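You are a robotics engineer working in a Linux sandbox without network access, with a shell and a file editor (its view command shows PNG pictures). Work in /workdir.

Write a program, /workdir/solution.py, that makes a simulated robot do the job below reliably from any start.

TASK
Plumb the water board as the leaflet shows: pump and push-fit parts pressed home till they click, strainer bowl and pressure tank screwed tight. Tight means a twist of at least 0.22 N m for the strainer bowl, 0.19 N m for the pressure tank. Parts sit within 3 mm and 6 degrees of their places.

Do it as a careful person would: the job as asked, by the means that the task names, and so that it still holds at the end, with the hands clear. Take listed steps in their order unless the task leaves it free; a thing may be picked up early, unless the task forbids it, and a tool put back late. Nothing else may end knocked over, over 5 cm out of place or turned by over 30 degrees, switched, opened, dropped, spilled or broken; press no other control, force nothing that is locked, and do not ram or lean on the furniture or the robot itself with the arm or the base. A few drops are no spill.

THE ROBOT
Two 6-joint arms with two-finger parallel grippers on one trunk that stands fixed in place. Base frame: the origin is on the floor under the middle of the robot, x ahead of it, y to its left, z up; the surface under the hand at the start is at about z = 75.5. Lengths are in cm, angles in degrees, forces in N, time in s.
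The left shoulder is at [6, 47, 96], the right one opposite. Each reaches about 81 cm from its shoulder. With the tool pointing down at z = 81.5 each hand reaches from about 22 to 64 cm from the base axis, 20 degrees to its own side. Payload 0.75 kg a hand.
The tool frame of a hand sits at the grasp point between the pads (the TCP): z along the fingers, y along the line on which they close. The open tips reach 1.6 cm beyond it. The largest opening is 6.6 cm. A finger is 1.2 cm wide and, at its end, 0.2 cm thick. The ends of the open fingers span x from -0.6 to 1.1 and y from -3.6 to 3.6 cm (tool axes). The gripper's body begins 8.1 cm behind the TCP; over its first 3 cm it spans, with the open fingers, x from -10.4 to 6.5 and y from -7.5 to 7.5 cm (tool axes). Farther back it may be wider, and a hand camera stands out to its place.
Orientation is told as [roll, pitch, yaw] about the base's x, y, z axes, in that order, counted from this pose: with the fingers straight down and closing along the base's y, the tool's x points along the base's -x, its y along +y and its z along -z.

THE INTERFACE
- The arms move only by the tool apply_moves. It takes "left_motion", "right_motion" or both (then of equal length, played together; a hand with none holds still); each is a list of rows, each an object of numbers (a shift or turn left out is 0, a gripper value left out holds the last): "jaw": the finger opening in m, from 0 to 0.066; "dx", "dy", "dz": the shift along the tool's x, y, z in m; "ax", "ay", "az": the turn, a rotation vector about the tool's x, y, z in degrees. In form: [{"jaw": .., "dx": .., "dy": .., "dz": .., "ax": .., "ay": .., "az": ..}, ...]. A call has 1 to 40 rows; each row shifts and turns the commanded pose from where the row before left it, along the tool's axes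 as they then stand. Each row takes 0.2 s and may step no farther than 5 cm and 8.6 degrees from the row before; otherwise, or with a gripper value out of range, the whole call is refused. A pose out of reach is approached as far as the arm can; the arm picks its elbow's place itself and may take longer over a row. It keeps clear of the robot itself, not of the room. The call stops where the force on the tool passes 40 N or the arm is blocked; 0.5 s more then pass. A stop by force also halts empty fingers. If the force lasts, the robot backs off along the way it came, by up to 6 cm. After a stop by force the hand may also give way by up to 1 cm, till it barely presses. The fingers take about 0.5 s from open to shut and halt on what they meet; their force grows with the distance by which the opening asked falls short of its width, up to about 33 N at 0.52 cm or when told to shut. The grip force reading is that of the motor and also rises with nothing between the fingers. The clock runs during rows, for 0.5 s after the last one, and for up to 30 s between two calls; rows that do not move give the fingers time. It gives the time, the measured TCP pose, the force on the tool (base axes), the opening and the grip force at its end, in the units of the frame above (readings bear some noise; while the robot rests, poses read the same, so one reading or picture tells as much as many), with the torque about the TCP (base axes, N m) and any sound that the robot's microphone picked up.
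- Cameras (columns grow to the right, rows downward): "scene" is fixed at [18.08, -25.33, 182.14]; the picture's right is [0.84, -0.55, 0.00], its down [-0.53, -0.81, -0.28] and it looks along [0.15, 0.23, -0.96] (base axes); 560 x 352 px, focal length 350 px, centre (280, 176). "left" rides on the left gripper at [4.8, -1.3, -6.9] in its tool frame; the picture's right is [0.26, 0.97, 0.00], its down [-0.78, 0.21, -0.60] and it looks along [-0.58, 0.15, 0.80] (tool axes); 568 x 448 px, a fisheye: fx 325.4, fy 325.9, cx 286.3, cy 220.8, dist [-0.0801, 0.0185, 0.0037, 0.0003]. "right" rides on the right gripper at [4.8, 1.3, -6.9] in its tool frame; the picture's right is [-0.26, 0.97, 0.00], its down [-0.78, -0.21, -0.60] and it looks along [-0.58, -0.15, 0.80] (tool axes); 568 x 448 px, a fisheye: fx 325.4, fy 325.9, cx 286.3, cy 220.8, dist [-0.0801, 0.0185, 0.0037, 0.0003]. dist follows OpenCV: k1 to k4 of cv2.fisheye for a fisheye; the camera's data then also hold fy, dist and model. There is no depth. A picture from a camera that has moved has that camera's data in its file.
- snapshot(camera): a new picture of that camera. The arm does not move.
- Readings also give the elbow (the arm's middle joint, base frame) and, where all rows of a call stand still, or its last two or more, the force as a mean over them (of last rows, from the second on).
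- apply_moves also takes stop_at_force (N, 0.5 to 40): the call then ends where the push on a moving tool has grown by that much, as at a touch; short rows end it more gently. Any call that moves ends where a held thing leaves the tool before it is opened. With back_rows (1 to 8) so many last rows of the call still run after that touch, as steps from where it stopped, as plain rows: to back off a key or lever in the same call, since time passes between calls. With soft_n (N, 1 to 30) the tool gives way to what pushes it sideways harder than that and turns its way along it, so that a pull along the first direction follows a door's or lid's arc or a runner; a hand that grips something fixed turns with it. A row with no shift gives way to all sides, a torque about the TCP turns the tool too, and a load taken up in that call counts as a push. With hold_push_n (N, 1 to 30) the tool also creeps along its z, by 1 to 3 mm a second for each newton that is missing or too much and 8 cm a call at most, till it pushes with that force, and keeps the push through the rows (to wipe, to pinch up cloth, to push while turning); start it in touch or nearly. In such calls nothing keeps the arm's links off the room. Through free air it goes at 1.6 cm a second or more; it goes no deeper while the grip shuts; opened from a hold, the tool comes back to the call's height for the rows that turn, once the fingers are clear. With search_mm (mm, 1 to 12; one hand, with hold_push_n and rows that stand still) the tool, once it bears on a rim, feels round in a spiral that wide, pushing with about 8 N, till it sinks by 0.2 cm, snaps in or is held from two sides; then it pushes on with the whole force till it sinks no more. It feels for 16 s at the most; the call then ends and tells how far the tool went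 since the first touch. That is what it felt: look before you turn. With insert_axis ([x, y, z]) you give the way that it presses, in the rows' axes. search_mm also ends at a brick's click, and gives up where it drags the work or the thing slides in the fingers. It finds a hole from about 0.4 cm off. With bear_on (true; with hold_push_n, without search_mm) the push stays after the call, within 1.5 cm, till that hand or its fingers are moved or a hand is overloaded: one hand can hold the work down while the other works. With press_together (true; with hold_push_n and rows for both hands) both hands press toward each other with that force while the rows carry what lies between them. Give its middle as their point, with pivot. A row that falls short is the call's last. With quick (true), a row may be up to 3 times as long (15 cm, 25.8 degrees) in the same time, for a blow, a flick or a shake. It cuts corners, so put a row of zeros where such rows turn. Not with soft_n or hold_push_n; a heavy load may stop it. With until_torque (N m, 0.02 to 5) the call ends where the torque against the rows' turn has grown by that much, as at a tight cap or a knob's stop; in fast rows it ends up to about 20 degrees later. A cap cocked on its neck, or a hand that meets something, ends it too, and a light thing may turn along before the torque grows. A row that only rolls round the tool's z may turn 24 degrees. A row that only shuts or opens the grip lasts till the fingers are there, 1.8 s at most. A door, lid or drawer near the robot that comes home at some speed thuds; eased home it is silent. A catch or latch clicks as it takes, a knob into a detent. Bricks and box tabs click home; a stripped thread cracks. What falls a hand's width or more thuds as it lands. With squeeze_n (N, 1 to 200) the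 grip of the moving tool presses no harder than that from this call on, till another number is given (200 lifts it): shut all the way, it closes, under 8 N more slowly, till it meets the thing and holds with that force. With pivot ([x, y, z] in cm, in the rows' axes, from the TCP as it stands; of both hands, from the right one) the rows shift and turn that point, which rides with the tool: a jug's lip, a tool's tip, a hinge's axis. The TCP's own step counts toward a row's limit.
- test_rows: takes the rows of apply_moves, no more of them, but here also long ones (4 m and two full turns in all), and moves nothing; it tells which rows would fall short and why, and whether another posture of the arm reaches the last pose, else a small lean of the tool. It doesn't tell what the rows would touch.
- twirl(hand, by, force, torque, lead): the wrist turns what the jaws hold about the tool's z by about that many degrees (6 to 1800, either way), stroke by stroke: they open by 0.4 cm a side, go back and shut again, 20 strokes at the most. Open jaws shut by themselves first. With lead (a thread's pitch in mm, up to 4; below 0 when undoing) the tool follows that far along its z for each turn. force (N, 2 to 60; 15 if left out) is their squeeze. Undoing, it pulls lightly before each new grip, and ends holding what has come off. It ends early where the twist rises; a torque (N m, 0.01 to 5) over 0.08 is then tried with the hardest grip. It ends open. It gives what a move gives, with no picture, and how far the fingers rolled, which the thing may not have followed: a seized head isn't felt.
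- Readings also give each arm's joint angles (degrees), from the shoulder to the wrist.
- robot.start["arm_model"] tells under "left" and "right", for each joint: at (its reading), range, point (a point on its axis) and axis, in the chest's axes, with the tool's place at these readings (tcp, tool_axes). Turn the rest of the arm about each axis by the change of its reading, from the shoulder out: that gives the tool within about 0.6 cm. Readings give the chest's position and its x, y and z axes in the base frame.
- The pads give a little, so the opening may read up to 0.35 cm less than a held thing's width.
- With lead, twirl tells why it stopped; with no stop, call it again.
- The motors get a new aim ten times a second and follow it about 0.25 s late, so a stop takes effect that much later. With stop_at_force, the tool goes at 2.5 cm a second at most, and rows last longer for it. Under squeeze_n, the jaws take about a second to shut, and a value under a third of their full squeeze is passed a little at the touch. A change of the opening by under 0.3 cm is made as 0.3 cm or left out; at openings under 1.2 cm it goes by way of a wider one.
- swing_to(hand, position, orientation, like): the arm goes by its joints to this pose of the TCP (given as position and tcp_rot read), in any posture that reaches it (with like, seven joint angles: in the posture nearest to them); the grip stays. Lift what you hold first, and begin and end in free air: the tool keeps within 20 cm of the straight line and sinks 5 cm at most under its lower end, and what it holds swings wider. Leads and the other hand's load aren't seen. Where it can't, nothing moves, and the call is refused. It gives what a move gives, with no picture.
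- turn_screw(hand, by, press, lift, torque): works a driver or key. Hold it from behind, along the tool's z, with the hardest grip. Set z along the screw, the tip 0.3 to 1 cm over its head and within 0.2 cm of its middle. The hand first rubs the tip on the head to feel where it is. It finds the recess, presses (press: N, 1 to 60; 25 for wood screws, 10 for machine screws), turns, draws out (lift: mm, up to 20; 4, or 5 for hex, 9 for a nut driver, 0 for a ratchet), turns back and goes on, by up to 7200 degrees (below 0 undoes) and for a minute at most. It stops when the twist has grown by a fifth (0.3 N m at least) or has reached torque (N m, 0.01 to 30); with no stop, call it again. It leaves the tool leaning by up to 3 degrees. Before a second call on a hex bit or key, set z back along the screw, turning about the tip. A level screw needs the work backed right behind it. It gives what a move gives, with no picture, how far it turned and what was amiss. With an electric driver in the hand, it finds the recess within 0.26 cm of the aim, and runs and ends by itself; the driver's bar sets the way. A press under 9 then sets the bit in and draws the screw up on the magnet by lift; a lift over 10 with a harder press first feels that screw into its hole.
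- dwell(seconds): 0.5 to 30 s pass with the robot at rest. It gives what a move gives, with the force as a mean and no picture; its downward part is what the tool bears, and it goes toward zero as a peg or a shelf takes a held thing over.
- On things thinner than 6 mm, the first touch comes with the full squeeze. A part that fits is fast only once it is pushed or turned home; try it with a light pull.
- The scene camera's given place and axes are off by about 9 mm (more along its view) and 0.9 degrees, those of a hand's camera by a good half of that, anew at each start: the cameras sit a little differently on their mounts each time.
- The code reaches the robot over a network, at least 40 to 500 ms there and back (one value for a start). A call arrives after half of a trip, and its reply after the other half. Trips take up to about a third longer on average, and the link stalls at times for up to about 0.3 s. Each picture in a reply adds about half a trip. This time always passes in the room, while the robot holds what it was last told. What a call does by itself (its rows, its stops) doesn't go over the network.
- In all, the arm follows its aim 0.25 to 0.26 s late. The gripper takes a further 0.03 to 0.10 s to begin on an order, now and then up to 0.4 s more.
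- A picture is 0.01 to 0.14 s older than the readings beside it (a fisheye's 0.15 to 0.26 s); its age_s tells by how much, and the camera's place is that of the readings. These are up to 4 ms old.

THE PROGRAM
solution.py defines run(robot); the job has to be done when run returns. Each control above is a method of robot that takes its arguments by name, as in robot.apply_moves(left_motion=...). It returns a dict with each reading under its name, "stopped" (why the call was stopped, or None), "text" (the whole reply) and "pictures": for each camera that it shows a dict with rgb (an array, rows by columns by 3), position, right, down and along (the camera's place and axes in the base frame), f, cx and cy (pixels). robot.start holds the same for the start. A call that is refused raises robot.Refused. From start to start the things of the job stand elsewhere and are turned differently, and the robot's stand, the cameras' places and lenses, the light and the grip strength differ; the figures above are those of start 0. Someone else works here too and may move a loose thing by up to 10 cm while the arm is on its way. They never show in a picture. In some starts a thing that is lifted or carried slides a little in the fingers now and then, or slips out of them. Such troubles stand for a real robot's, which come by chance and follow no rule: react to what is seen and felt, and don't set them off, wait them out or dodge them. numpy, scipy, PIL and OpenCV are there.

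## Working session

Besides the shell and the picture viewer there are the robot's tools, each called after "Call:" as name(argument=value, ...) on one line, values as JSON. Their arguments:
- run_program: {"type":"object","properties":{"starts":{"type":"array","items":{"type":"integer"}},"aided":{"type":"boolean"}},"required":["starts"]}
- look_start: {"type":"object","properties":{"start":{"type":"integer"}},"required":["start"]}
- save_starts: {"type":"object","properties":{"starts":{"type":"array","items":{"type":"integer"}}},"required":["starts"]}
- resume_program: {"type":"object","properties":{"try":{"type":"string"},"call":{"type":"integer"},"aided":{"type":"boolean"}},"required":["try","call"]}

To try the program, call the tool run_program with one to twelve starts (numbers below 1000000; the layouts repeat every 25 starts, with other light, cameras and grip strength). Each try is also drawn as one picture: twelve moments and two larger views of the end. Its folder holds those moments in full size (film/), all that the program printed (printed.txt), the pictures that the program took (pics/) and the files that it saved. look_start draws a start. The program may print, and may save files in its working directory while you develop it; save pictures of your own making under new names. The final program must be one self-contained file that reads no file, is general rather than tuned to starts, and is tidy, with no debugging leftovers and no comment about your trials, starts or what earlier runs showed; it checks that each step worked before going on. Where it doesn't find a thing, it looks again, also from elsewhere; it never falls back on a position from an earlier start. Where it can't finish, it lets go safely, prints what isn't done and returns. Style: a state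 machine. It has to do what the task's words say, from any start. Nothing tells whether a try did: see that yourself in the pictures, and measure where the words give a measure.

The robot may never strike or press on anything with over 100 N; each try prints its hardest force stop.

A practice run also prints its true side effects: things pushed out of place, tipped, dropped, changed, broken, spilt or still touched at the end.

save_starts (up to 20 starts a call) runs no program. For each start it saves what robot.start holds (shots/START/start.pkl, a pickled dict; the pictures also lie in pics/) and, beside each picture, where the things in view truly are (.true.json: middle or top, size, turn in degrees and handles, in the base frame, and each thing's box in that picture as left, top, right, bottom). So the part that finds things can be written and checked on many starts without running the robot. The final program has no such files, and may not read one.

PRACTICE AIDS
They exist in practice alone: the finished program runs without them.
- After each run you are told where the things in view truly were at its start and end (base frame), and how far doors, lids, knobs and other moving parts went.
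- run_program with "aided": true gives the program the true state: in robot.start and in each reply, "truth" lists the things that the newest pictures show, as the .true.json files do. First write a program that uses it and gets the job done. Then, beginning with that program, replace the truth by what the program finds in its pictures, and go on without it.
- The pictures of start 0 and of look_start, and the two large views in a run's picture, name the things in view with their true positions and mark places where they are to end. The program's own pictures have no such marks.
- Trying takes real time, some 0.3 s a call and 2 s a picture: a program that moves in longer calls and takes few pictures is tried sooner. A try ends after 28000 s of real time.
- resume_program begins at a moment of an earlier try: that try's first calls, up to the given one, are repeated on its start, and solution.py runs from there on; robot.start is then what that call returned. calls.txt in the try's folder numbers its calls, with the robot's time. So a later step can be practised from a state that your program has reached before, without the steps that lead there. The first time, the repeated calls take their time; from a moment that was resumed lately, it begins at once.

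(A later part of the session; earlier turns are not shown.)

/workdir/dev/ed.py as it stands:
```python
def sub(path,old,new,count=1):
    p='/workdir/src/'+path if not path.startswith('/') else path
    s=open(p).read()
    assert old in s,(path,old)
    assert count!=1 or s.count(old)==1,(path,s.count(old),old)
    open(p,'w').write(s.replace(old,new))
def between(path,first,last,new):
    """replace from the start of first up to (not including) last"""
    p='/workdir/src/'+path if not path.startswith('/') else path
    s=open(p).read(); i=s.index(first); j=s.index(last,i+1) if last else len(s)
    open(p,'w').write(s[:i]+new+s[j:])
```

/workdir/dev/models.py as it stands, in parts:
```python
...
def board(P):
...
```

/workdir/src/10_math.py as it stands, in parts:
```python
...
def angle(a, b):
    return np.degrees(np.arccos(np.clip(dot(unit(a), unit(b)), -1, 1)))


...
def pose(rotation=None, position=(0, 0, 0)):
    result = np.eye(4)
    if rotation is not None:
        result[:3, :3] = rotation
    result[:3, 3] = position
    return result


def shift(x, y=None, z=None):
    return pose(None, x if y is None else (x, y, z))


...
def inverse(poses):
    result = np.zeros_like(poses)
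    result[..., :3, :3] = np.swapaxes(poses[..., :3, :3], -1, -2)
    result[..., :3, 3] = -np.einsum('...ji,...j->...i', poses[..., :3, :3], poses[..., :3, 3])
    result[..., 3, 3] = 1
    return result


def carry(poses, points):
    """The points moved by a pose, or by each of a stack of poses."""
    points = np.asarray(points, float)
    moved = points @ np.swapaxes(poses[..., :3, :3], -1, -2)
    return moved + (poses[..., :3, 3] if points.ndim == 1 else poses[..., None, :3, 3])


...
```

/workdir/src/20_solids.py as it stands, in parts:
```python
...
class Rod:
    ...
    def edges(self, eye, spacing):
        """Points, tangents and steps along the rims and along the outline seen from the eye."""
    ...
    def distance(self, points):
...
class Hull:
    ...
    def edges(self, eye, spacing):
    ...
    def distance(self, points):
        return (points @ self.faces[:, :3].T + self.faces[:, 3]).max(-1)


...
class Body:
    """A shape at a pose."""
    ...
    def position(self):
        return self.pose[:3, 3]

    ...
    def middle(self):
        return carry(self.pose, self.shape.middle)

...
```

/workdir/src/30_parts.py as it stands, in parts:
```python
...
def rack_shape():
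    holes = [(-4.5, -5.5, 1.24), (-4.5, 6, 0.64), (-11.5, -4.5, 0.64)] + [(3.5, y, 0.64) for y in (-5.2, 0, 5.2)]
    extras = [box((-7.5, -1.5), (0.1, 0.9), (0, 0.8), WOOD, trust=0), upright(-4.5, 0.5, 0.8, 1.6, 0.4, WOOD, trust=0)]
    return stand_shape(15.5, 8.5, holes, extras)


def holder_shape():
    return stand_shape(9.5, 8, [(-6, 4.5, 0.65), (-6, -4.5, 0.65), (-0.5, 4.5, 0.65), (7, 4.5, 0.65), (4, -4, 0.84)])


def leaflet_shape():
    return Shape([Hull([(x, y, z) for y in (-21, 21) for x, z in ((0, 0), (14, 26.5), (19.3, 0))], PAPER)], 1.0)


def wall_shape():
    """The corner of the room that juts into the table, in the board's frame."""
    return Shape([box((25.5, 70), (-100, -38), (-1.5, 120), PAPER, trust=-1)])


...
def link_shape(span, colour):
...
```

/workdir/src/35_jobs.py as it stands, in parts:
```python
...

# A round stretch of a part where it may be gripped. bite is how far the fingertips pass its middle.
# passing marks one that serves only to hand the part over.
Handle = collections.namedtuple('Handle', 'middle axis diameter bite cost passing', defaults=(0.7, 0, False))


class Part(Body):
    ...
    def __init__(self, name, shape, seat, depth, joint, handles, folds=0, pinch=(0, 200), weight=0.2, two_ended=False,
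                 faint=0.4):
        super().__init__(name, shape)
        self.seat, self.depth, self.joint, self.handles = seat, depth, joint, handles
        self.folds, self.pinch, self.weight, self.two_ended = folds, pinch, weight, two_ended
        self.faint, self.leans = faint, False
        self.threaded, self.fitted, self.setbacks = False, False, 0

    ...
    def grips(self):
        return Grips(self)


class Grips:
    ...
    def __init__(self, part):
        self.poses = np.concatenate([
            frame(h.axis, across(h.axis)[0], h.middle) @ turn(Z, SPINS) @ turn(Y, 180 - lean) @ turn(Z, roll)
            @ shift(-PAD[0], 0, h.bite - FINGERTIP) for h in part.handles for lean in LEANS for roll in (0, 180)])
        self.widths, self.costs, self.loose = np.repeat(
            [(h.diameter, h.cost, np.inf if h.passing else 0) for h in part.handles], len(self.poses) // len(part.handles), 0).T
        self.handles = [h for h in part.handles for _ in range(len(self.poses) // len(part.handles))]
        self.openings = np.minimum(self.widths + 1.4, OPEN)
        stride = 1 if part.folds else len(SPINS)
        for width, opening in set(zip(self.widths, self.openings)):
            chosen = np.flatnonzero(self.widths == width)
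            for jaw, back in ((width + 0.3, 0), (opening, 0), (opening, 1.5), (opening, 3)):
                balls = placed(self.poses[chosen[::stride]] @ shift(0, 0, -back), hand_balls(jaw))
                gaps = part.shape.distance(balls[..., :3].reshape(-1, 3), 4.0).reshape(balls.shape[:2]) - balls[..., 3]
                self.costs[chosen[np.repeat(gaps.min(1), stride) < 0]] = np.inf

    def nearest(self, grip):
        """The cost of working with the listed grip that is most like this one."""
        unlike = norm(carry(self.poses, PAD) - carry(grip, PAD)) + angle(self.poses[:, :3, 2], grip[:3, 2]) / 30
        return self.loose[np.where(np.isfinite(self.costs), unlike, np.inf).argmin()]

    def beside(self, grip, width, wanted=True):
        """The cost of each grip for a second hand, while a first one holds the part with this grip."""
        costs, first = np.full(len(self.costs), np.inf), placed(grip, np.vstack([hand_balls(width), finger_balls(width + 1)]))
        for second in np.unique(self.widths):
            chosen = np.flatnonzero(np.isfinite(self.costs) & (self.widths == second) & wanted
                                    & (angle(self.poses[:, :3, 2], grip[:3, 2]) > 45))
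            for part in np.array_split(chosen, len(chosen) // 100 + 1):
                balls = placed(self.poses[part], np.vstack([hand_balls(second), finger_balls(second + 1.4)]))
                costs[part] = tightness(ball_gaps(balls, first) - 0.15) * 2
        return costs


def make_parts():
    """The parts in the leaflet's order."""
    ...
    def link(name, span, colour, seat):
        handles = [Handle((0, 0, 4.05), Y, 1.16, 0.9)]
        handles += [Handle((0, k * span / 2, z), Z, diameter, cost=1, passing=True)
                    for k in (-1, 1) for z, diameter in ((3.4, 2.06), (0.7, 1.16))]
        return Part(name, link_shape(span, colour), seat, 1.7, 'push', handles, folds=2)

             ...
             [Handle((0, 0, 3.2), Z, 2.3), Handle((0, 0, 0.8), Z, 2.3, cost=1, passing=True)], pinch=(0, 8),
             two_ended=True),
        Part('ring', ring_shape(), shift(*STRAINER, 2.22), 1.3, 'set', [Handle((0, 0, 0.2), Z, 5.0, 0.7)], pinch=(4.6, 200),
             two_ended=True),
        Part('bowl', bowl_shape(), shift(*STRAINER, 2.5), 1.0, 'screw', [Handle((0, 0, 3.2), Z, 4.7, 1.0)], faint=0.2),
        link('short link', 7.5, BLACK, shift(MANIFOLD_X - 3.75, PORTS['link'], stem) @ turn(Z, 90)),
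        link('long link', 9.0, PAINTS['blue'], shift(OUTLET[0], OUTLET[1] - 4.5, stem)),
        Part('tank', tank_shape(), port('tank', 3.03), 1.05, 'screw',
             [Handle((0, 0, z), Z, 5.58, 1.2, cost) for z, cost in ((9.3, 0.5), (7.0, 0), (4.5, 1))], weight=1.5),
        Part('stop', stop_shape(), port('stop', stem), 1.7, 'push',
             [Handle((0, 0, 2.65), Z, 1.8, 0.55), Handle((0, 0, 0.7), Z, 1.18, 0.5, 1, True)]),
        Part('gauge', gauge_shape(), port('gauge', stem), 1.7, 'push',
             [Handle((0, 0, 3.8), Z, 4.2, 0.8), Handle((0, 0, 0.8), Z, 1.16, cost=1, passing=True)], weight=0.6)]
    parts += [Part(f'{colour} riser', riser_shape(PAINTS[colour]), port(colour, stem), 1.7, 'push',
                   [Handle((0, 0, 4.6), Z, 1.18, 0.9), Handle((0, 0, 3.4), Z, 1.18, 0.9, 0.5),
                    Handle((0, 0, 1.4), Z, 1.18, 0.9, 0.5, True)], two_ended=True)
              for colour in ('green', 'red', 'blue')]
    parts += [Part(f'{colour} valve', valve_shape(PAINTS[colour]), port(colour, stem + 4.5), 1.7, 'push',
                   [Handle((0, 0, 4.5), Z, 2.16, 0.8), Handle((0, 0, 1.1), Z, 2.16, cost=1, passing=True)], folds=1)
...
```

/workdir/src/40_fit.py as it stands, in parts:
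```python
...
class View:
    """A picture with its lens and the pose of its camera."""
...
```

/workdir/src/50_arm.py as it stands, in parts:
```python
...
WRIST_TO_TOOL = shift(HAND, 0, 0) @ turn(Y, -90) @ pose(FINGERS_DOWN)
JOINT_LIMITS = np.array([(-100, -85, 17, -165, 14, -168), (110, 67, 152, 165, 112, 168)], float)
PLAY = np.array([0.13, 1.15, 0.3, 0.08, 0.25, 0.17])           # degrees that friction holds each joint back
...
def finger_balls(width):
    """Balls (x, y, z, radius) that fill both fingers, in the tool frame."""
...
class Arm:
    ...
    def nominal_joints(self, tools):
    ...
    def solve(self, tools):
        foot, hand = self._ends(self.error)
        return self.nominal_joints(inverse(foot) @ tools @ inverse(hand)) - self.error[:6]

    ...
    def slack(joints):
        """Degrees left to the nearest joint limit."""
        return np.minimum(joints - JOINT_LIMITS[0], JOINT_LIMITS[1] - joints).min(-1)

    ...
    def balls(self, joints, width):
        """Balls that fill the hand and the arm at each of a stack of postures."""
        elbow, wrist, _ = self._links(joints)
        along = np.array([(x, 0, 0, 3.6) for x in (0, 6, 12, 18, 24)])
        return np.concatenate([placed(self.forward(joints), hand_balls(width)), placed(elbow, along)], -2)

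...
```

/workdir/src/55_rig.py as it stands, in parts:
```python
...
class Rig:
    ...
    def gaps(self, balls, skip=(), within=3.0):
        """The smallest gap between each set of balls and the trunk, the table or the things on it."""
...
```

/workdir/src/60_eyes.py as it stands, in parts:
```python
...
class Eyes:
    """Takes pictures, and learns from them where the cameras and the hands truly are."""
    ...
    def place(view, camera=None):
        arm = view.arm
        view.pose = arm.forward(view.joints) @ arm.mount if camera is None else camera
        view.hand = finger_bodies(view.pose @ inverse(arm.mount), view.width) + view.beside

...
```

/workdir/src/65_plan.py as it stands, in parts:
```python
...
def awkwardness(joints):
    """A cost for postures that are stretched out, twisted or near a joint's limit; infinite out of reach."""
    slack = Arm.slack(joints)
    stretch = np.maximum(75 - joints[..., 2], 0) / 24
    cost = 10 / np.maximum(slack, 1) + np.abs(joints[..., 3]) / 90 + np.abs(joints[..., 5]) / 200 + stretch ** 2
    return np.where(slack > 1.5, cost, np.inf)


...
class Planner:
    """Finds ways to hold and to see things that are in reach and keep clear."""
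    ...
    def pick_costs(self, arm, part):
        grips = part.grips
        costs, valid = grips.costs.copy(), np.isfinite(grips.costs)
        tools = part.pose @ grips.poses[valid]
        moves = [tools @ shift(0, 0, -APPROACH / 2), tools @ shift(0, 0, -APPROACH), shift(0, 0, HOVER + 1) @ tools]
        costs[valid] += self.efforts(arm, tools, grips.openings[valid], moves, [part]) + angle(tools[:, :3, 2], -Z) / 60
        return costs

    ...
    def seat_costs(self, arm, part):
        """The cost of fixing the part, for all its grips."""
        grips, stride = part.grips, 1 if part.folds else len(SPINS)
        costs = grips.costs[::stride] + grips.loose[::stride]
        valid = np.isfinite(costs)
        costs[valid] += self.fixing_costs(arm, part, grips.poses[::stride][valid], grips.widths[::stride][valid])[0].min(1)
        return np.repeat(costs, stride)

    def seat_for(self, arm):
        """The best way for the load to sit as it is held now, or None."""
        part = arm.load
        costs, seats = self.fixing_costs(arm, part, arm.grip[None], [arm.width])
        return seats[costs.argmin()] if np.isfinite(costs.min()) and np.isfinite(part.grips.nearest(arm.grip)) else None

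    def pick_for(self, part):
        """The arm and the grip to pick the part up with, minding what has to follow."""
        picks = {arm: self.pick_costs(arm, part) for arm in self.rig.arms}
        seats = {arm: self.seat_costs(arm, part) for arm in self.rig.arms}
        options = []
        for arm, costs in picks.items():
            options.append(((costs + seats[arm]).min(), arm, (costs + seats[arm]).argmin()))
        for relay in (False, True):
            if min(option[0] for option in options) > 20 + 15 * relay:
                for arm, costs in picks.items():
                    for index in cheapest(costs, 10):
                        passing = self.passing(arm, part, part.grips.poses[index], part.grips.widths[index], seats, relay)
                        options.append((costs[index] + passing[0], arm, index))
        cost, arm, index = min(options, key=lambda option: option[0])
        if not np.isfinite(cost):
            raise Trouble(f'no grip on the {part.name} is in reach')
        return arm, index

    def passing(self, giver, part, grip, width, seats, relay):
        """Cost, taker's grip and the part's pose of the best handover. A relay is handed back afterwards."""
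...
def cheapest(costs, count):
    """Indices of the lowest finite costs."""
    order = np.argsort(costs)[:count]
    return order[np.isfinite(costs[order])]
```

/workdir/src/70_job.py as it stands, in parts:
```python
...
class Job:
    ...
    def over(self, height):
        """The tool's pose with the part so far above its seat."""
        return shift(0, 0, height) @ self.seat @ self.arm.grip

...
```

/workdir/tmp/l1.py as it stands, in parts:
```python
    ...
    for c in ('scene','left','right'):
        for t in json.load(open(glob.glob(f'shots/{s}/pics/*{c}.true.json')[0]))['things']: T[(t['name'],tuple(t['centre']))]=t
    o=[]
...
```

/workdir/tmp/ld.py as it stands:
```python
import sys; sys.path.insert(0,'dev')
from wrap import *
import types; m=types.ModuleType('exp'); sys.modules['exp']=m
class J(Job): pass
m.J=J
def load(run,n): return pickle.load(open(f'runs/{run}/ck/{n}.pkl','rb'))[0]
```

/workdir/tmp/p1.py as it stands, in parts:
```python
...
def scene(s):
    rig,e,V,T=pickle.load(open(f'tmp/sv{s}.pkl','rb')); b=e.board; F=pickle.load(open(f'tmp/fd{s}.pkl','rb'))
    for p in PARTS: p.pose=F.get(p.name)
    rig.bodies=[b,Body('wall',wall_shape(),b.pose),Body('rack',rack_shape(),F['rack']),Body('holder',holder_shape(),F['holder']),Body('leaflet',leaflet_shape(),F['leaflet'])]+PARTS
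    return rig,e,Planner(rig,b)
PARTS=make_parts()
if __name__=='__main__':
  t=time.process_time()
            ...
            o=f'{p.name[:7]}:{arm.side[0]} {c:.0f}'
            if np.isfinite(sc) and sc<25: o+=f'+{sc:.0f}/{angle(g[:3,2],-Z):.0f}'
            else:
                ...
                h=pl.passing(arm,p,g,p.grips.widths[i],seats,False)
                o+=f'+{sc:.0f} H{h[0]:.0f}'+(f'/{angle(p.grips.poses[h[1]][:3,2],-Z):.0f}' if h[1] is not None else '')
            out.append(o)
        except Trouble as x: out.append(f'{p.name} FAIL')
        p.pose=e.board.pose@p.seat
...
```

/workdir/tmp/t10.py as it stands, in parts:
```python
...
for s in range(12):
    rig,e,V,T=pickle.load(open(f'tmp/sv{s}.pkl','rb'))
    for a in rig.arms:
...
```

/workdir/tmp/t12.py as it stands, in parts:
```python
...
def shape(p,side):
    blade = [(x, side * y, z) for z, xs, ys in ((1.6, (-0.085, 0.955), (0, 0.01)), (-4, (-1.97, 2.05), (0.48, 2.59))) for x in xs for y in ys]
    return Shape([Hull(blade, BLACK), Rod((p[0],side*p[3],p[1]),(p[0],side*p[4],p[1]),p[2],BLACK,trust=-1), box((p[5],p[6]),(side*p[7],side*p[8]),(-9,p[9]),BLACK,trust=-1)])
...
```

View /workdir/tmp/a.png

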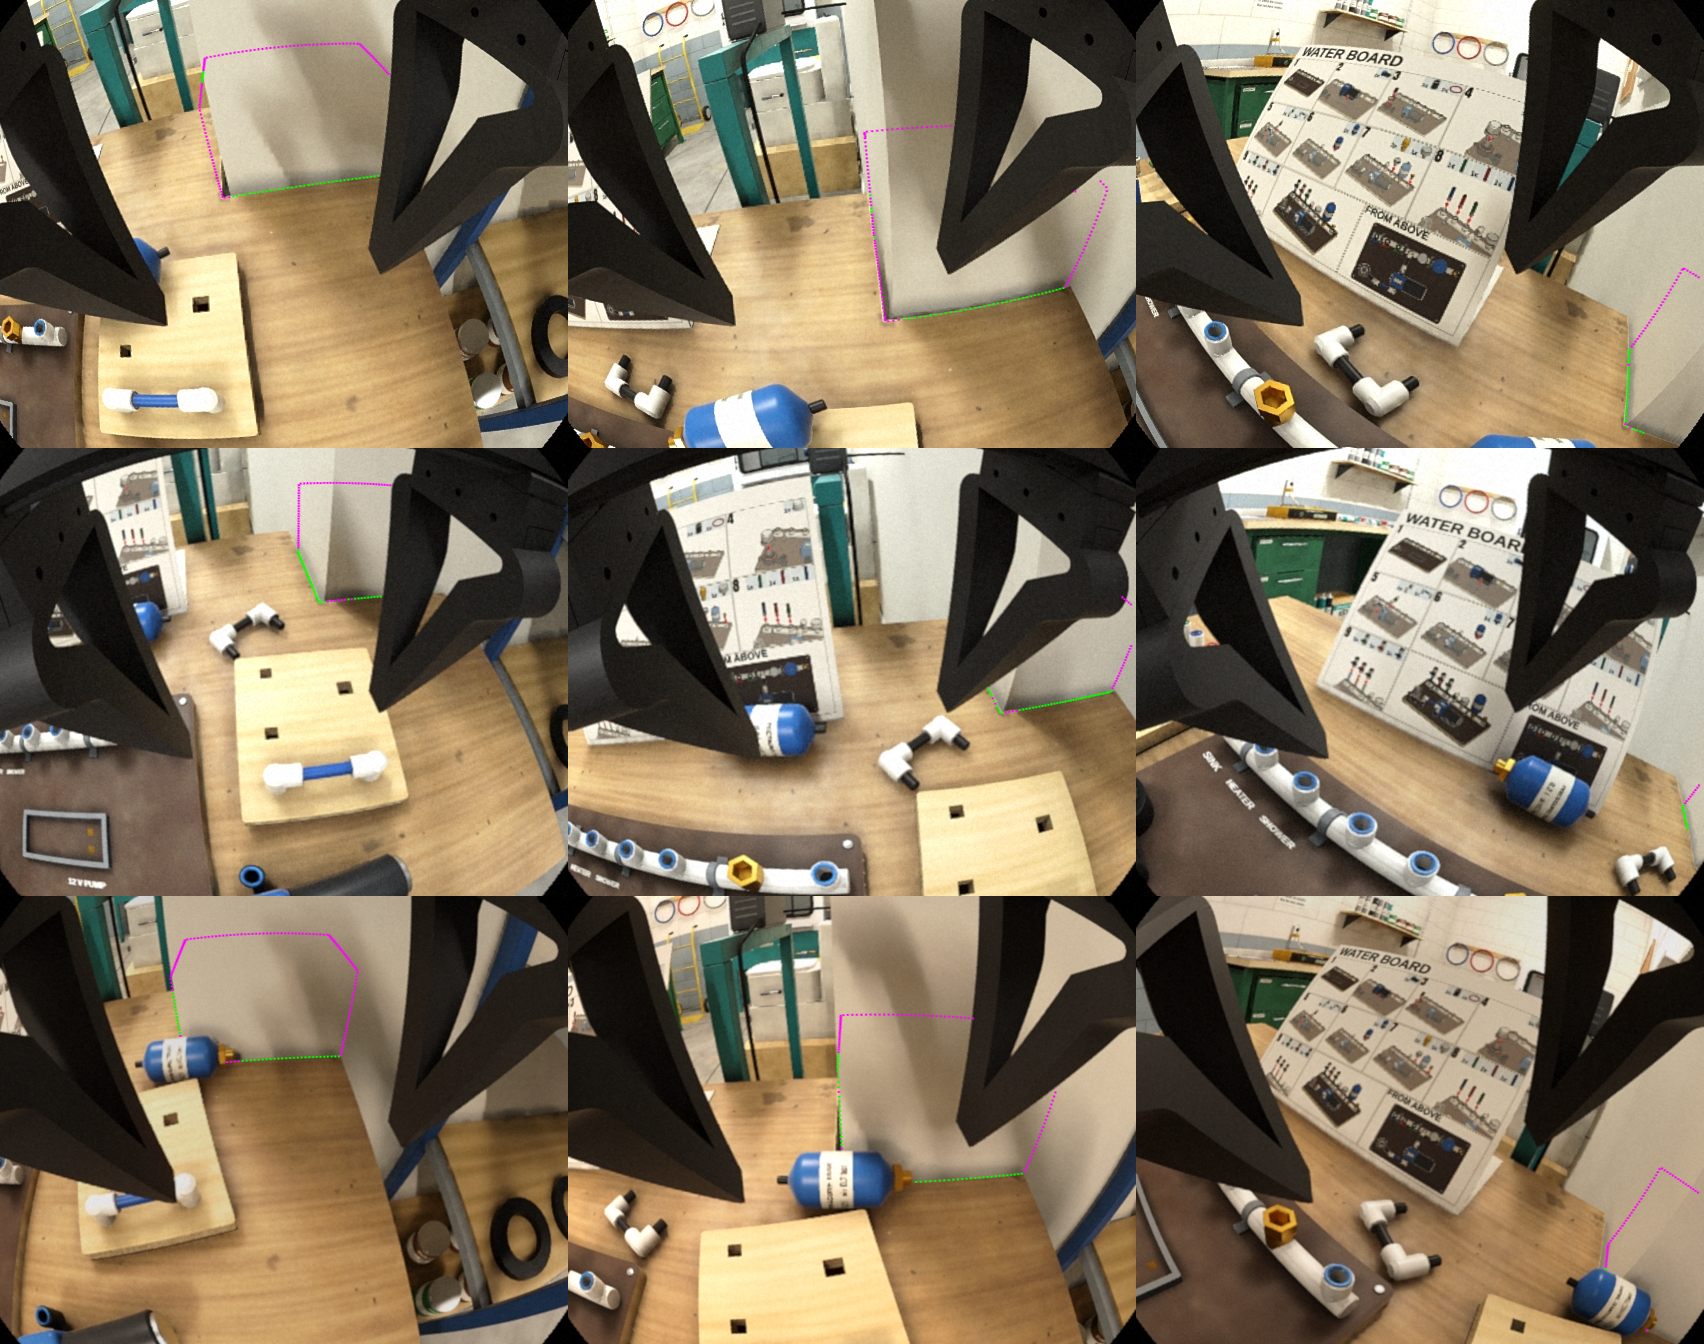

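```bash
cd /workdir && cat dev/ed.py && cat > tmp/e1.py <<'EOF'
import sys; sys.path.insert(0,'dev')
from ed import *
sub('30_parts',"box((25.5, 70), (-100, -38), (-1.5, 120)","box((26.7, 70), (-100, -40.6), (-1.5, 120)")
sub('50_arm',"(110, 67, 152, 165, 112, 168)","(110, 71, 152, 165, 112, 168)")
sub('35_jobs','''# A round stretch of a part where it may be gripped. bite is how far the fingertips pass its middle.
# passing marks one that serves only to hand the part over.
Handle = collections.namedtuple('Handle', 'middle axis diameter bite cost passing', defaults=(0.7, 0, False))
''','''# A round stretch of a part where it may be gripped. bite is how far the fingertips pass its middle, and
# play how much wider than it they open. passing marks one that serves only to hand the part over.
Handle = collections.namedtuple('Handle', 'middle axis diameter bite cost passing play', defaults=(0.7, 0, False, 1.4))


def shallow(handles):
    """The handles, and the same taken with the very fingertips, for tight spots."""
    return handles + [handle._replace(bite=0.25, cost=handle.cost + 3, play=0.8) for handle in handles]
''')
sub('35_jobs','''        self.widths, self.costs, self.loose = np.repeat(
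            [(h.diameter, h.cost, np.inf if h.passing else 0) for h in part.handles], len(self.poses) // len(part.handles), 0).T
        self.handles = [h for h in part.handles for _ in range(len(self.poses) // len(part.handles))]
        self.openings = np.minimum(self.widths + 1.4, OPEN)
''','''        self.handles = [h for h in part.handles for _ in range(len(self.poses) // len(part.handles))]
        self.widths, self.openings, self.costs, self.passing = np.array(
            [(h.diameter, min(h.diameter + h.play, OPEN), h.cost, h.passing) for h in self.handles], float).T
''')
sub('35_jobs',"chosen = np.flatnonzero(self.widths == width)\n","chosen = np.flatnonzero((self.widths == width) & (self.openings == opening))\n")
between('35_jobs','    def nearest(self, grip):','    def beside(','')
sub('35_jobs',"link_shape(span, colour), seat, 1.7, 'push', handles, folds=2)","link_shape(span, colour), seat, 1.7, 'push', shallow(handles), folds=2)")
sub('35_jobs',"[Handle((0, 0, z), Z, 5.58, 1.2, cost) for z, cost in ((9.3, 0.5), (7.0, 0), (4.5, 1))], weight=1.5)","shallow([Handle((0, 0, z), Z, 5.58, 1.2, cost) for z, cost in ((9.6, 0.5), (7.0, 0), (4.3, 1))]), weight=1.5)")
sub('35_jobs',"[Handle((0, 0, 2.65), Z, 1.8, 0.55), Handle((0, 0, 0.7), Z, 1.18, 0.5, 1, True)])","shallow([Handle((0, 0, 2.65), Z, 1.8, 0.55), Handle((0, 0, 0.7), Z, 1.18, 0.5, 1, True)]))")
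sub('65_plan',"costs = grips.costs[::stride] + grips.loose[::stride]","costs = np.where(grips.passing, np.inf, grips.costs)[::stride]")
sub('65_plan',"and np.isfinite(part.grips.nearest(arm.grip)) else None","and not arm.handle.passing else None")
sub('65_plan',"for index in cheapest(costs, 10):\n                        passing","for index in varied(costs, 30):\n                        passing")
open('src/65_plan.py','a').write('''

def varied(costs, count):
    """Indices of the cheapest grips, no two of which differ in their spin alone."""
    spins = costs.reshape(-1, len(SPINS))
    kinds = cheapest(spins.min(1), count)
    return kinds * len(SPINS) + spins[kinds].argmin(1)
''')
EOF
python3 tmp/e1.py; cat > tmp/p2.py <<'EOF'
from ld import *
import glob
PARTS=make_parts()
def tru(s):
    T={}
    for c in ('scene','left','right'):
        for t in json.load(open(glob.glob(f'shots/{s}/pics/*{c}.true.json')[0]))['things']: T[(t['name'],tuple(t['centre']))]=t
    return list(T.values())
def snap(job):
    for p in job.parts:
        if p.pose is None or p.leans: continue
        low=carry(p.pose,p.shape.edges(p.shape.middle+1000*Y)[0])[:,2].min()
        levels=np.array([74,76.2,77.0,74.5,74.4,75.2] if abs(p.pose[2,2])>.9 and ('link' in p.name or 'riser' in p.name or p.name in('ring','tank')) else [74,76.2])
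        if p.name=='ring': levels=np.array([77.0])
        p.pose=shift(0,0,levels[np.abs(levels-low).argmin()]-low)@p.pose
def scene(s):
    f=sorted(g for g in glob.glob(f'runs/*_start{s}/ck/42.pkl') if int(g[5:8])>=33)
    if f:
        job=pickle.load(open(f[-1],'rb'))[0]
    elif s<12:
        rig,e,V,T=pickle.load(open(f'tmp/sv{s}.pkl','rb')); b=e.board; F=pickle.load(open(f'tmp/fd{s}.pkl','rb'))
        job=J.__new__(J); job.rig,job.eyes,job.board,job.planner,job.parts=rig,e,b,Planner(rig,b),make_parts()
        for p in job.parts: p.pose=F.get(p.name)
        rig.bodies=[b,Body('wall',wall_shape(),b.pose),Body('rack',rack_shape(),F['rack']),Body('holder',holder_shape(),F['holder']),Body('leaflet',leaflet_shape(),F['leaflet'])]+job.parts
        for a in rig.arms: a.joints=HOME.copy()
    else: return None
    job.rig.bodies[1].shape=wall_shape()
    for p,q in zip(job.parts,PARTS):
        for a,v in q.__dict__.items():
            if a not in('pose','fitted','leans','threaded','setbacks'): setattr(p,a,v)
        p.grips=q.grips
    snap(job)
    return job
def views_of(job,d):
    out=[]
    for f in sorted(glob.glob(d+'/pics/*.png'))[3:]:
        side=f[:-4].split('_')[-1]; c=json.load(open(f[:-3]+'json')); c['rgb']=cv2.imread(f)[...,::-1].copy()
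        v=View(c); arm=getattr(job.rig,side); v.arm=arm; v.joints=arm.nominal_joints(v.pose@inverse(arm.stated_mount)); v.width=6.6; v.beside=[]; Eyes.place(v); out.append(v)
    return out
if __name__=='__main__':
  for s in eval(sys.argv[1]):
    job=scene(s)
    if job is None: continue
    rig,e,pl=job.rig,job.eyes,job.planner; out=[]; t=time.process_time()
    for p in job.parts:
        try:
            if p.pose is None: raise Trouble
            arm,i=pl.pick_for(p); g=p.grips.poses[i]; c=pl.pick_costs(arm,p)[i]; sc=pl.seat_costs(arm,p)[i]
            o=f"{p.name[:7]}:{arm.side[0]}{'s' if p.grips.handles[i].play<1 else ''} {c:.0f}/{angle((p.pose@g)[:3,2],-Z):.0f}"
            if np.isfinite(sc):
                o+=f'+{sc:.0f}/{angle(g[:3,2],-Z):.0f}'
                if sc+c<11: o=None
            else:
                seats={a:pl.seat_costs(a,p) for a in rig.arms}
                h=pl.passing(arm,p,g,p.grips.widths[i],seats,False); o+=' H'
                if h[1] is None: h=pl.passing(arm,p,g,p.grips.widths[i],seats,True); o+='H'
                o+=f'{h[0]:.0f}'+(f'/{angle(p.grips.poses[h[1]][:3,2],-Z):.0f}' if h[1] is not None else '')
            if o: out.append(o)
        except Trouble as x: out.append(f'{p.name} FAIL')
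        p.pose=e.board.pose@p.seat
    print(s,e.board.position[:2].round(),'t%.0f'%(time.process_time()-t),' | '.join(out),flush=True)
EOF
(python3 tmp/p2.py 'range(12)' > tmp/o1 2>&1 &  python3 tmp/p2.py 'range(12,24)' > tmp/o2 2>&1; wait); cat tmp/o1 tmp/o2
```

```text
def sub(path,old,new,count=1):
    p='/workdir/src/'+path if not path.startswith('/') else path
    s=open(p).read()
    assert old in s,(path,old)
    assert count!=1 or s.count(old)==1,(path,s.count(old),old)
    open(p,'w').write(s.replace(old,new))
def between(path,first,last,new):
    """replace from the start of first up to (not including) last"""
    p='/workdir/src/'+path if not path.startswith('/') else path
    s=open(p).read(); i=s.index(first); j=s.index(last,i+1) if last else len(s)
    open(p,'w').write(s[:i]+new+s[j:])
Traceback (most recent call last):
  File "/workdir/tmp/p2.py", line 49, in <module>
    o=f"{p.name[:7]}:{arm.side[0]}{'s' if p.grips.handles[i].play<1 else ''} {c:.0f}/{angle((p.pose@g)[:3,2],-Z):.0f}"
                                          ^^^^^^^^^^^^^^^^^^^^^^^
AttributeError: 'Handle' object has no attribute 'play'
Traceback (most recent call last):
  File "/workdir/tmp/p2.py", line 49, in <module>
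    o=f"{p.name[:7]}:{arm.side[0]}{'s' if p.grips.handles[i].play<1 else ''} {c:.0f}/{angle((p.pose@g)[:3,2],-Z):.0f}"
                                          ^^^^^^^^^^^^^^^^^^^^^^^
AttributeError: 'Handle' object has no attribute 'play'Traceback (most recent call last):
  File "/workdir/tmp/e1.py", line 3, in <module>
    sub('30_parts',"box((25.5, 70), (-100, -38), (-1.5, 120)","box((26.7, 70), (-100, -40.6), (-1.5, 120)")
    ~~~^^^^^^^^^^^^^^^^^^^^^^^^^^^^^^^^^^^^^^^^^^^^^^^^^^^^^^^^^^^^^^^^^^^^^^^^^^^^^^^^^^^^^^^^^^^^^^^^^^^^
  File "/workdir/dev/ed.py", line 3, in sub
    s=open(p).read()
      ~~~~^^^
FileNotFoundError: [Errno 2] No such file or directory: '/workdir/src/30_parts'
```

```bash
cd /workdir && sed -i "s#p='/workdir/src/'+path if#p='/workdir/src/'+path.replace('.py','')+'.py' if#" dev/ed.py && python3 tmp/e1.py && (python3 tmp/p2.py 'range(12)' > tmp/o1 2>&1 &  python3 tmp/p2.py 'range(12,24)' > tmp/o2 2>&1; wait); cat tmp/o1 tmp/o2
```

```text
0 [43. -0.] t15 tank:r 12/31+13/80 | stop:l 4/1 H16/10
1 [53. -0.] t9 stop:l 9/29 H21/30 | gauge FAIL
2 [53. -5.] t12 short link FAIL | stop:l 5/10 H17/20 | gauge FAIL
3 [ 48. -15.] t13 screen FAIL | long li:r 8/7+8/80 | tank:r 7/3+18/100 | stop:l 4/1 H17/10
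4 [48.  1.] t13 screen:l 9/41+3/40 | short l:r 7/39 H15/28 | long li:rs 10/27 H13/10 | stop:ls 11/20 H17/10
5 [ 48. -14.] t10 long li:rs 8/8+11/80 | tank:rs 8/36+16/80 | stop:r 7/51+5/40 | gauge FAIL
6 [44. 10.] t11 stop FAIL
7 [54.  9.] t10 short l:r 5/40 H15/28 | tank FAIL | stop:l 5/11 H19/30 | gauge:l 5/52+6/50
8 [48. -0.] t13 tank:rs 11/50+17/80 | stop:l 4/1 H17/10
9 [49.  0.] t54 long li:rs 9/27 H13/10 | tank:rs 13/50+23/100 | stop:l 4/2 H17/10 | gauge:l 4/40+8/40
10 [48.  5.] t14 tank:r 3/34 H24/50 | stop:l 4/9 H17/20
11 [53. -0.] t11 short link FAIL | stop:l 6/37 H17/20 | gauge:r 4/49+7/50
12 [43.  0.] t14 short l:rs 8/22+11/70 | stop:l 5/10 H17/10
13 [48.  5.] t11 short l:r 7/41+5/41 | tank:rs 13/32+18/80 | stop:ls 14/31 H17/20
14 [48.  4.] t11 short link FAIL | tank:rs 12/30+20/90 | stop:ls 12/31 H17/20
15 [48.  0.] t12 short l:rs 10/30+10/60 | tank:rs 10/41+15/60 | stop:l 7/40 H17/20
16 [48. -0.] t13 long li:r 9/30 H14/10 | tank:rs 10/40+19/90 | stop:l 4/0 H17/10
17 [53. -0.] t10 screen:l 8/40+3/40 | short link FAIL | long li:rs 7/14+11/80 | tank FAIL | stop:l 4/0 H18/20 | gauge FAIL
18 [ 48. -16.] t51 short l:r 6/20 HH22/130 | tank:rs 9/48+12/60 | stop FAIL | gauge FAIL | green r:l 4/60+8/60
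19 [48.  5.] t12 tank:rs 9/41 H24/50 | stop:l 4/10 H17/20
20 [48.  5.] t13 short l:rs 10/36 H13/28 | tank:rs 13/32+17/80 | stop:l 4/0 H17/20
21 [ 48. -15.] t12 tank:r 5/44+8/50 | stop:l 6/10 H17/10 | gauge FAIL
22 [49.  5.] t10 short l:r 10/20 H14/28 | long li:rs 8/36+10/73 | tank FAIL | stop:ls 13/21 H18/20
23 [54.  0.] t9 short l:rs 13/35 H15/41 | stop FAIL | gauge FAIL
```

```bash
cd /workdir && cat > tmp/p3.py <<'EOF'
from p2 import *
def why(job,p):
    rig,pl=job.rig,job.planner
    print('  ',p.name,'at',p.middle.round(1),'axis',p.pose[:3,2].round(1),'board',carry(inverse(job.board.pose),p.middle).round(1))
    for arm in rig.arms:
        g=p.grips; valid=np.isfinite(g.costs); tools=p.pose@g.poses[valid]
        q=arm.solve(tools); reach=np.isfinite(awkwardness(q))
        q2=arm.solve(tools@shift(0,0,-APPROACH)); q3=arm.solve(shift(0,0,4)@tools)
        r2=reach&(arm.slack(q2)>-1)&(arm.slack(q3)>-1); sc=pl.seat_costs(arm,p)
        msg=f'     {arm.side}: reach {reach.sum()} picks {np.isfinite(pl.pick_costs(arm,p)).sum()} seats {np.isfinite(sc).sum()} min {sc.min():.0f}/{angle(g.poses[sc.argmin()][:3,2],-Z):.0f}'
        if r2.any():
            idx=np.flatnonzero(r2); best=[]
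            for i in idx:
                b=arm.balls(q[i],g.openings[valid][i])
                best.append(rig.gaps(b,[p]))
            i=idx[np.argmax(best)]; b=arm.balls(q[i],g.openings[valid][i])
            d={o.name:(o.distance(b[:,:3],9.)-b[:,3]) for o in rig.bodies if o is not p and o.pose is not None}; d['table']=(b[:,2]-b[:,3]-74)
            msg+=f' bestgap {max(best):.2f} tilt {angle(tools[i][:3,2],-Z):.0f} '+str({k:(round(float(v.min()),2),int(v.argmin())) for k,v in d.items() if v.min()<0.5})
        if reach.sum() or np.isfinite(sc).any(): print(msg)
for s,names in eval(sys.argv[1]).items():
    job=scene(s)
    print(s,job.board.position.round(1))
    for p in job.parts:
        if p.name in names: why(job,p)
        p.pose=job.board.pose@p.seat
EOF
python3 tmp/p3.py "{1:'gauge',2:'short link gauge',3:'screen',6:'stop',7:'tank',11:'short link',14:'short link',17:'short link tank gauge',18:'stop gauge',21:'gauge',22:'tank',23:'stop'}"
```

```text
1 [53.1 -0.1 75.5]
   gauge at [76.5 28.2 76.8] axis [-0.  0.  1.] board [23.4 28.3  1.3]
     left: reach 25 picks 3 seats 0 min inf/0 bestgap 2.87 tilt 42 {}
     right: reach 0 picks 0 seats 108 min 8/50
2 [52.9 -5.  75.5]
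   short link at [ 70.4 -12.3  75.1] axis [-1.   0.3  0. ] board [17.6 -7.3 -0.4]
     left: reach 0 picks 0 seats 80 min 5/41
     right: reach 28 picks 0 seats 160 min 3/36 bestgap -0.07 tilt 44 {'board': (-0.07, 62), 'table': (-0.0, 1)}
   gauge at [51.  40.4 76.8] axis [-0. -0.  1.] board [-1.9 45.4  1.3]
     left: reach 578 picks 359 seats 0 min inf/0 bestgap 2.95 tilt 2 {}
     right: reach 0 picks 0 seats 180 min 5/40
3 [ 47.9 -14.7  75.5]
   screen at [66.3  7.3 76. ] axis [-0.  0.  1.] board [18.4 22.   0.5]
     left: reach 36 picks 0 seats 648 min 2/20 bestgap -0.11 tilt 40 {'blue valve': (-0.11, 62)}
     right: reach 0 picks 0 seats 648 min 2/20
6 [43.6 10.  75.5]Traceback (most recent call last):
  File "/workdir/tmp/p3.py", line 24, in <module>
    if p.name in names: why(job,p)
                        ~~~^^^^^^^
  File "/workdir/tmp/p3.py", line 4, in why
    print('  ',p.name,'at',p.middle.round(1),'axis',p.pose[:3,2].round(1),'board',carry(inverse(job.board.pose),p.middle).round(1))
                           ^^^^^^^^
  File "/workdir/src/20_solids.py", line 183, in middle
    return carry(self.pose, self.shape.middle)
  File "/workdir/src/10_math.py", line 79, in carry
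    moved = points @ np.swapaxes(poses[..., :3, :3], -1, -2)
                                 ~~~~~^^^^^^^^^^^^^
TypeError: 'NoneType' object is not subscriptable
```

```bash
cd /workdir && python3 -c "
import sys; sys.path.insert(0,'tmp')
from p2 import *
print([t for t in tru(6) if 'stop' in t['name'] and 'blank' in t['name']]); print(len(finger_balls(1)),PALM_BALLS)"; python3 tmp/p3.py "{7:'tank',11:'short link',14:'short link',17:'short link tank gauge',18:'stop gauge',21:'gauge',22:'tank',23:'stop'}"
```

```text
[{'name': 'blanking stop', 'centre': [28.9, 23.4, 74.9], 'size': [1.8, 1.8, 3.3], 'yaw': -123.0, 'tilt': 90, 'foot_top_z': [74.0, 75.8], 'box': [460, 23, 494, 53]}]
54 [[  0.    -5.7   -9.9    2.4 ]
 [  0.    -2.85  -9.9    2.4 ]
 [  0.     0.    -9.9    2.4 ]
 [  0.     2.85  -9.9    2.4 ]
 [  0.     5.7   -9.9    2.4 ]
 [  4.7   -1.    -8.     2.1 ]
 [  4.7    1.    -8.     2.1 ]
 [  3.2    0.   -11.     2.3 ]
 [ -8.2    0.   -12.     3.  ]
 [ -4.2    0.   -13.     2.7 ]
 [  0.     0.   -13.5    3.4 ]
 [  0.     0.   -17.     3.3 ]
 [  0.     0.   -20.     3.8 ]]
7 [53.7  9.5 75.5]
   tank at [ 75.4 -21.7  76.8] axis [ 0.6  0.8 -0. ] board [ 22.  -31.    1.3]
     left: reach 0 picks 0 seats 288 min 14/50
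     right: reach 93 picks 0 seats 1476 min 9/50 bestgap -0.33 tilt 51 {'holder': (-0.33, 11)}
11 [52.9 -0.3 75.5]
   short link at [ 73.2 -33.2  75.1] axis [ 1. -0. -0.] board [ 20.3 -32.8  -0.4]
     left: reach 0 picks 0 seats 154 min 4/36
     right: reach 639 picks 0 seats 104 min 4/41 bestgap -0.35 tilt 44 {'holder': (-0.35, 35), 'long link': (-0.14, 58), 'tank': (0.43, 54), 'table': (0.17, 5)}
14 [48.3  4.  75.5]
   short link at [68.2  9.  75. ] axis [-1.   0.2  0. ] board [19.9  5.4 -0.5]
     left: reach 39 picks 0 seats 272 min 2/28 bestgap -0.96 tilt 41 {'board': (-0.96, 54), 'table': (0.07, 4)}
     right: reach 0 picks 0 seats 122 min 4/41
17 [53.  -0.3 75.5]
   short link at [ 73.3 -15.9  74.8] axis [-0.9 -0.1  0.5] board [ 20.2 -15.6  -0.7]
     left: reach 0 picks 0 seats 150 min 4/36
     right: reach 34 picks 0 seats 98 min 4/41 bestgap -1.29 tilt 62 {'board': (-1.29, 54), 'table': (-0.98, 54)}
   tank at [ 77.8 -34.6  76.8] axis [ 0.3 -1.  -0. ] board [ 24.8 -34.3   1.3]
     right: reach 76 picks 0 seats 2772 min 6/40 bestgap -1.04 tilt 53 {'holder': (-1.04, 33), 'table': (-0.01, 1)}
   gauge at [51.1 45.  76.8] axis [-0. -0.  1.] board [-1.9 45.2  1.3]
     left: reach 590 picks 351 seats 0 min inf/0 bestgap 3.00 tilt 0 {}
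     right: reach 0 picks 0 seats 108 min 8/50
18 [ 48.2 -15.5  75.5]
   stop at [71.3 16.  74.9] axis [-0.4 -0.9 -0. ] board [22.9 31.7 -0.6]
     left: reach 37 picks 0 seats 0 min inf/0 bestgap -0.94 tilt 51 {'rack': (-0.94, 58), 'green valve': (-0.6, 58), 'blue valve': (-0.71, 58), 'table': (-0.18, 5)}
     right: reach 0 picks 0 seats 1008 min 3/10
   gauge at [42.5 32.8 76.8] axis [-0.  0.  1.] board [-6.1 48.3  1.3]
     left: reach 606 picks 382 seats 0 min inf/0 bestgap 3.00 tilt 0 {}
     right: reach 0 picks 0 seats 396 min 3/10
21 [ 48.1 -15.1  75.5]
   gauge at [68.4  6.8 76.8] axis [-0.  0.  1.] board [20.3 22.   1.3]
     left: reach 10 picks 0 seats 0 min inf/0 bestgap -0.26 tilt 60 {'rack': (0.13, 59), 'red valve': (-0.26, 59)}
     right: reach 0 picks 0 seats 396 min 3/10
22 [48.7  4.6 75.5]
   tank at [ 67.9 -30.2  76.8] axis [-0.1 -1.  -0. ] board [ 19.3 -34.8   1.3]
     left: reach 0 picks 0 seats 288 min 13/50
     right: reach 715 picks 0 seats 2844 min 6/40 bestgap -0.04 tilt 22 {'holder': (-0.04, 11)}
23 [53.7  0.2 75.5]
   stop at [58.5 22.6 74.9] axis [ 0.8  0.6 -0. ] board [ 4.9 22.4 -0.6]
     left: reach 764 picks 0 seats 0 min inf/0 bestgap -0.14 tilt 22 {'board': (-0.14, 1), 'rack': (0.03, 28), 'bowl': (0.06, 62), 'table': (0.22, 0)}
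     right: reach 0 picks 0 seats 936 min 4/20
```

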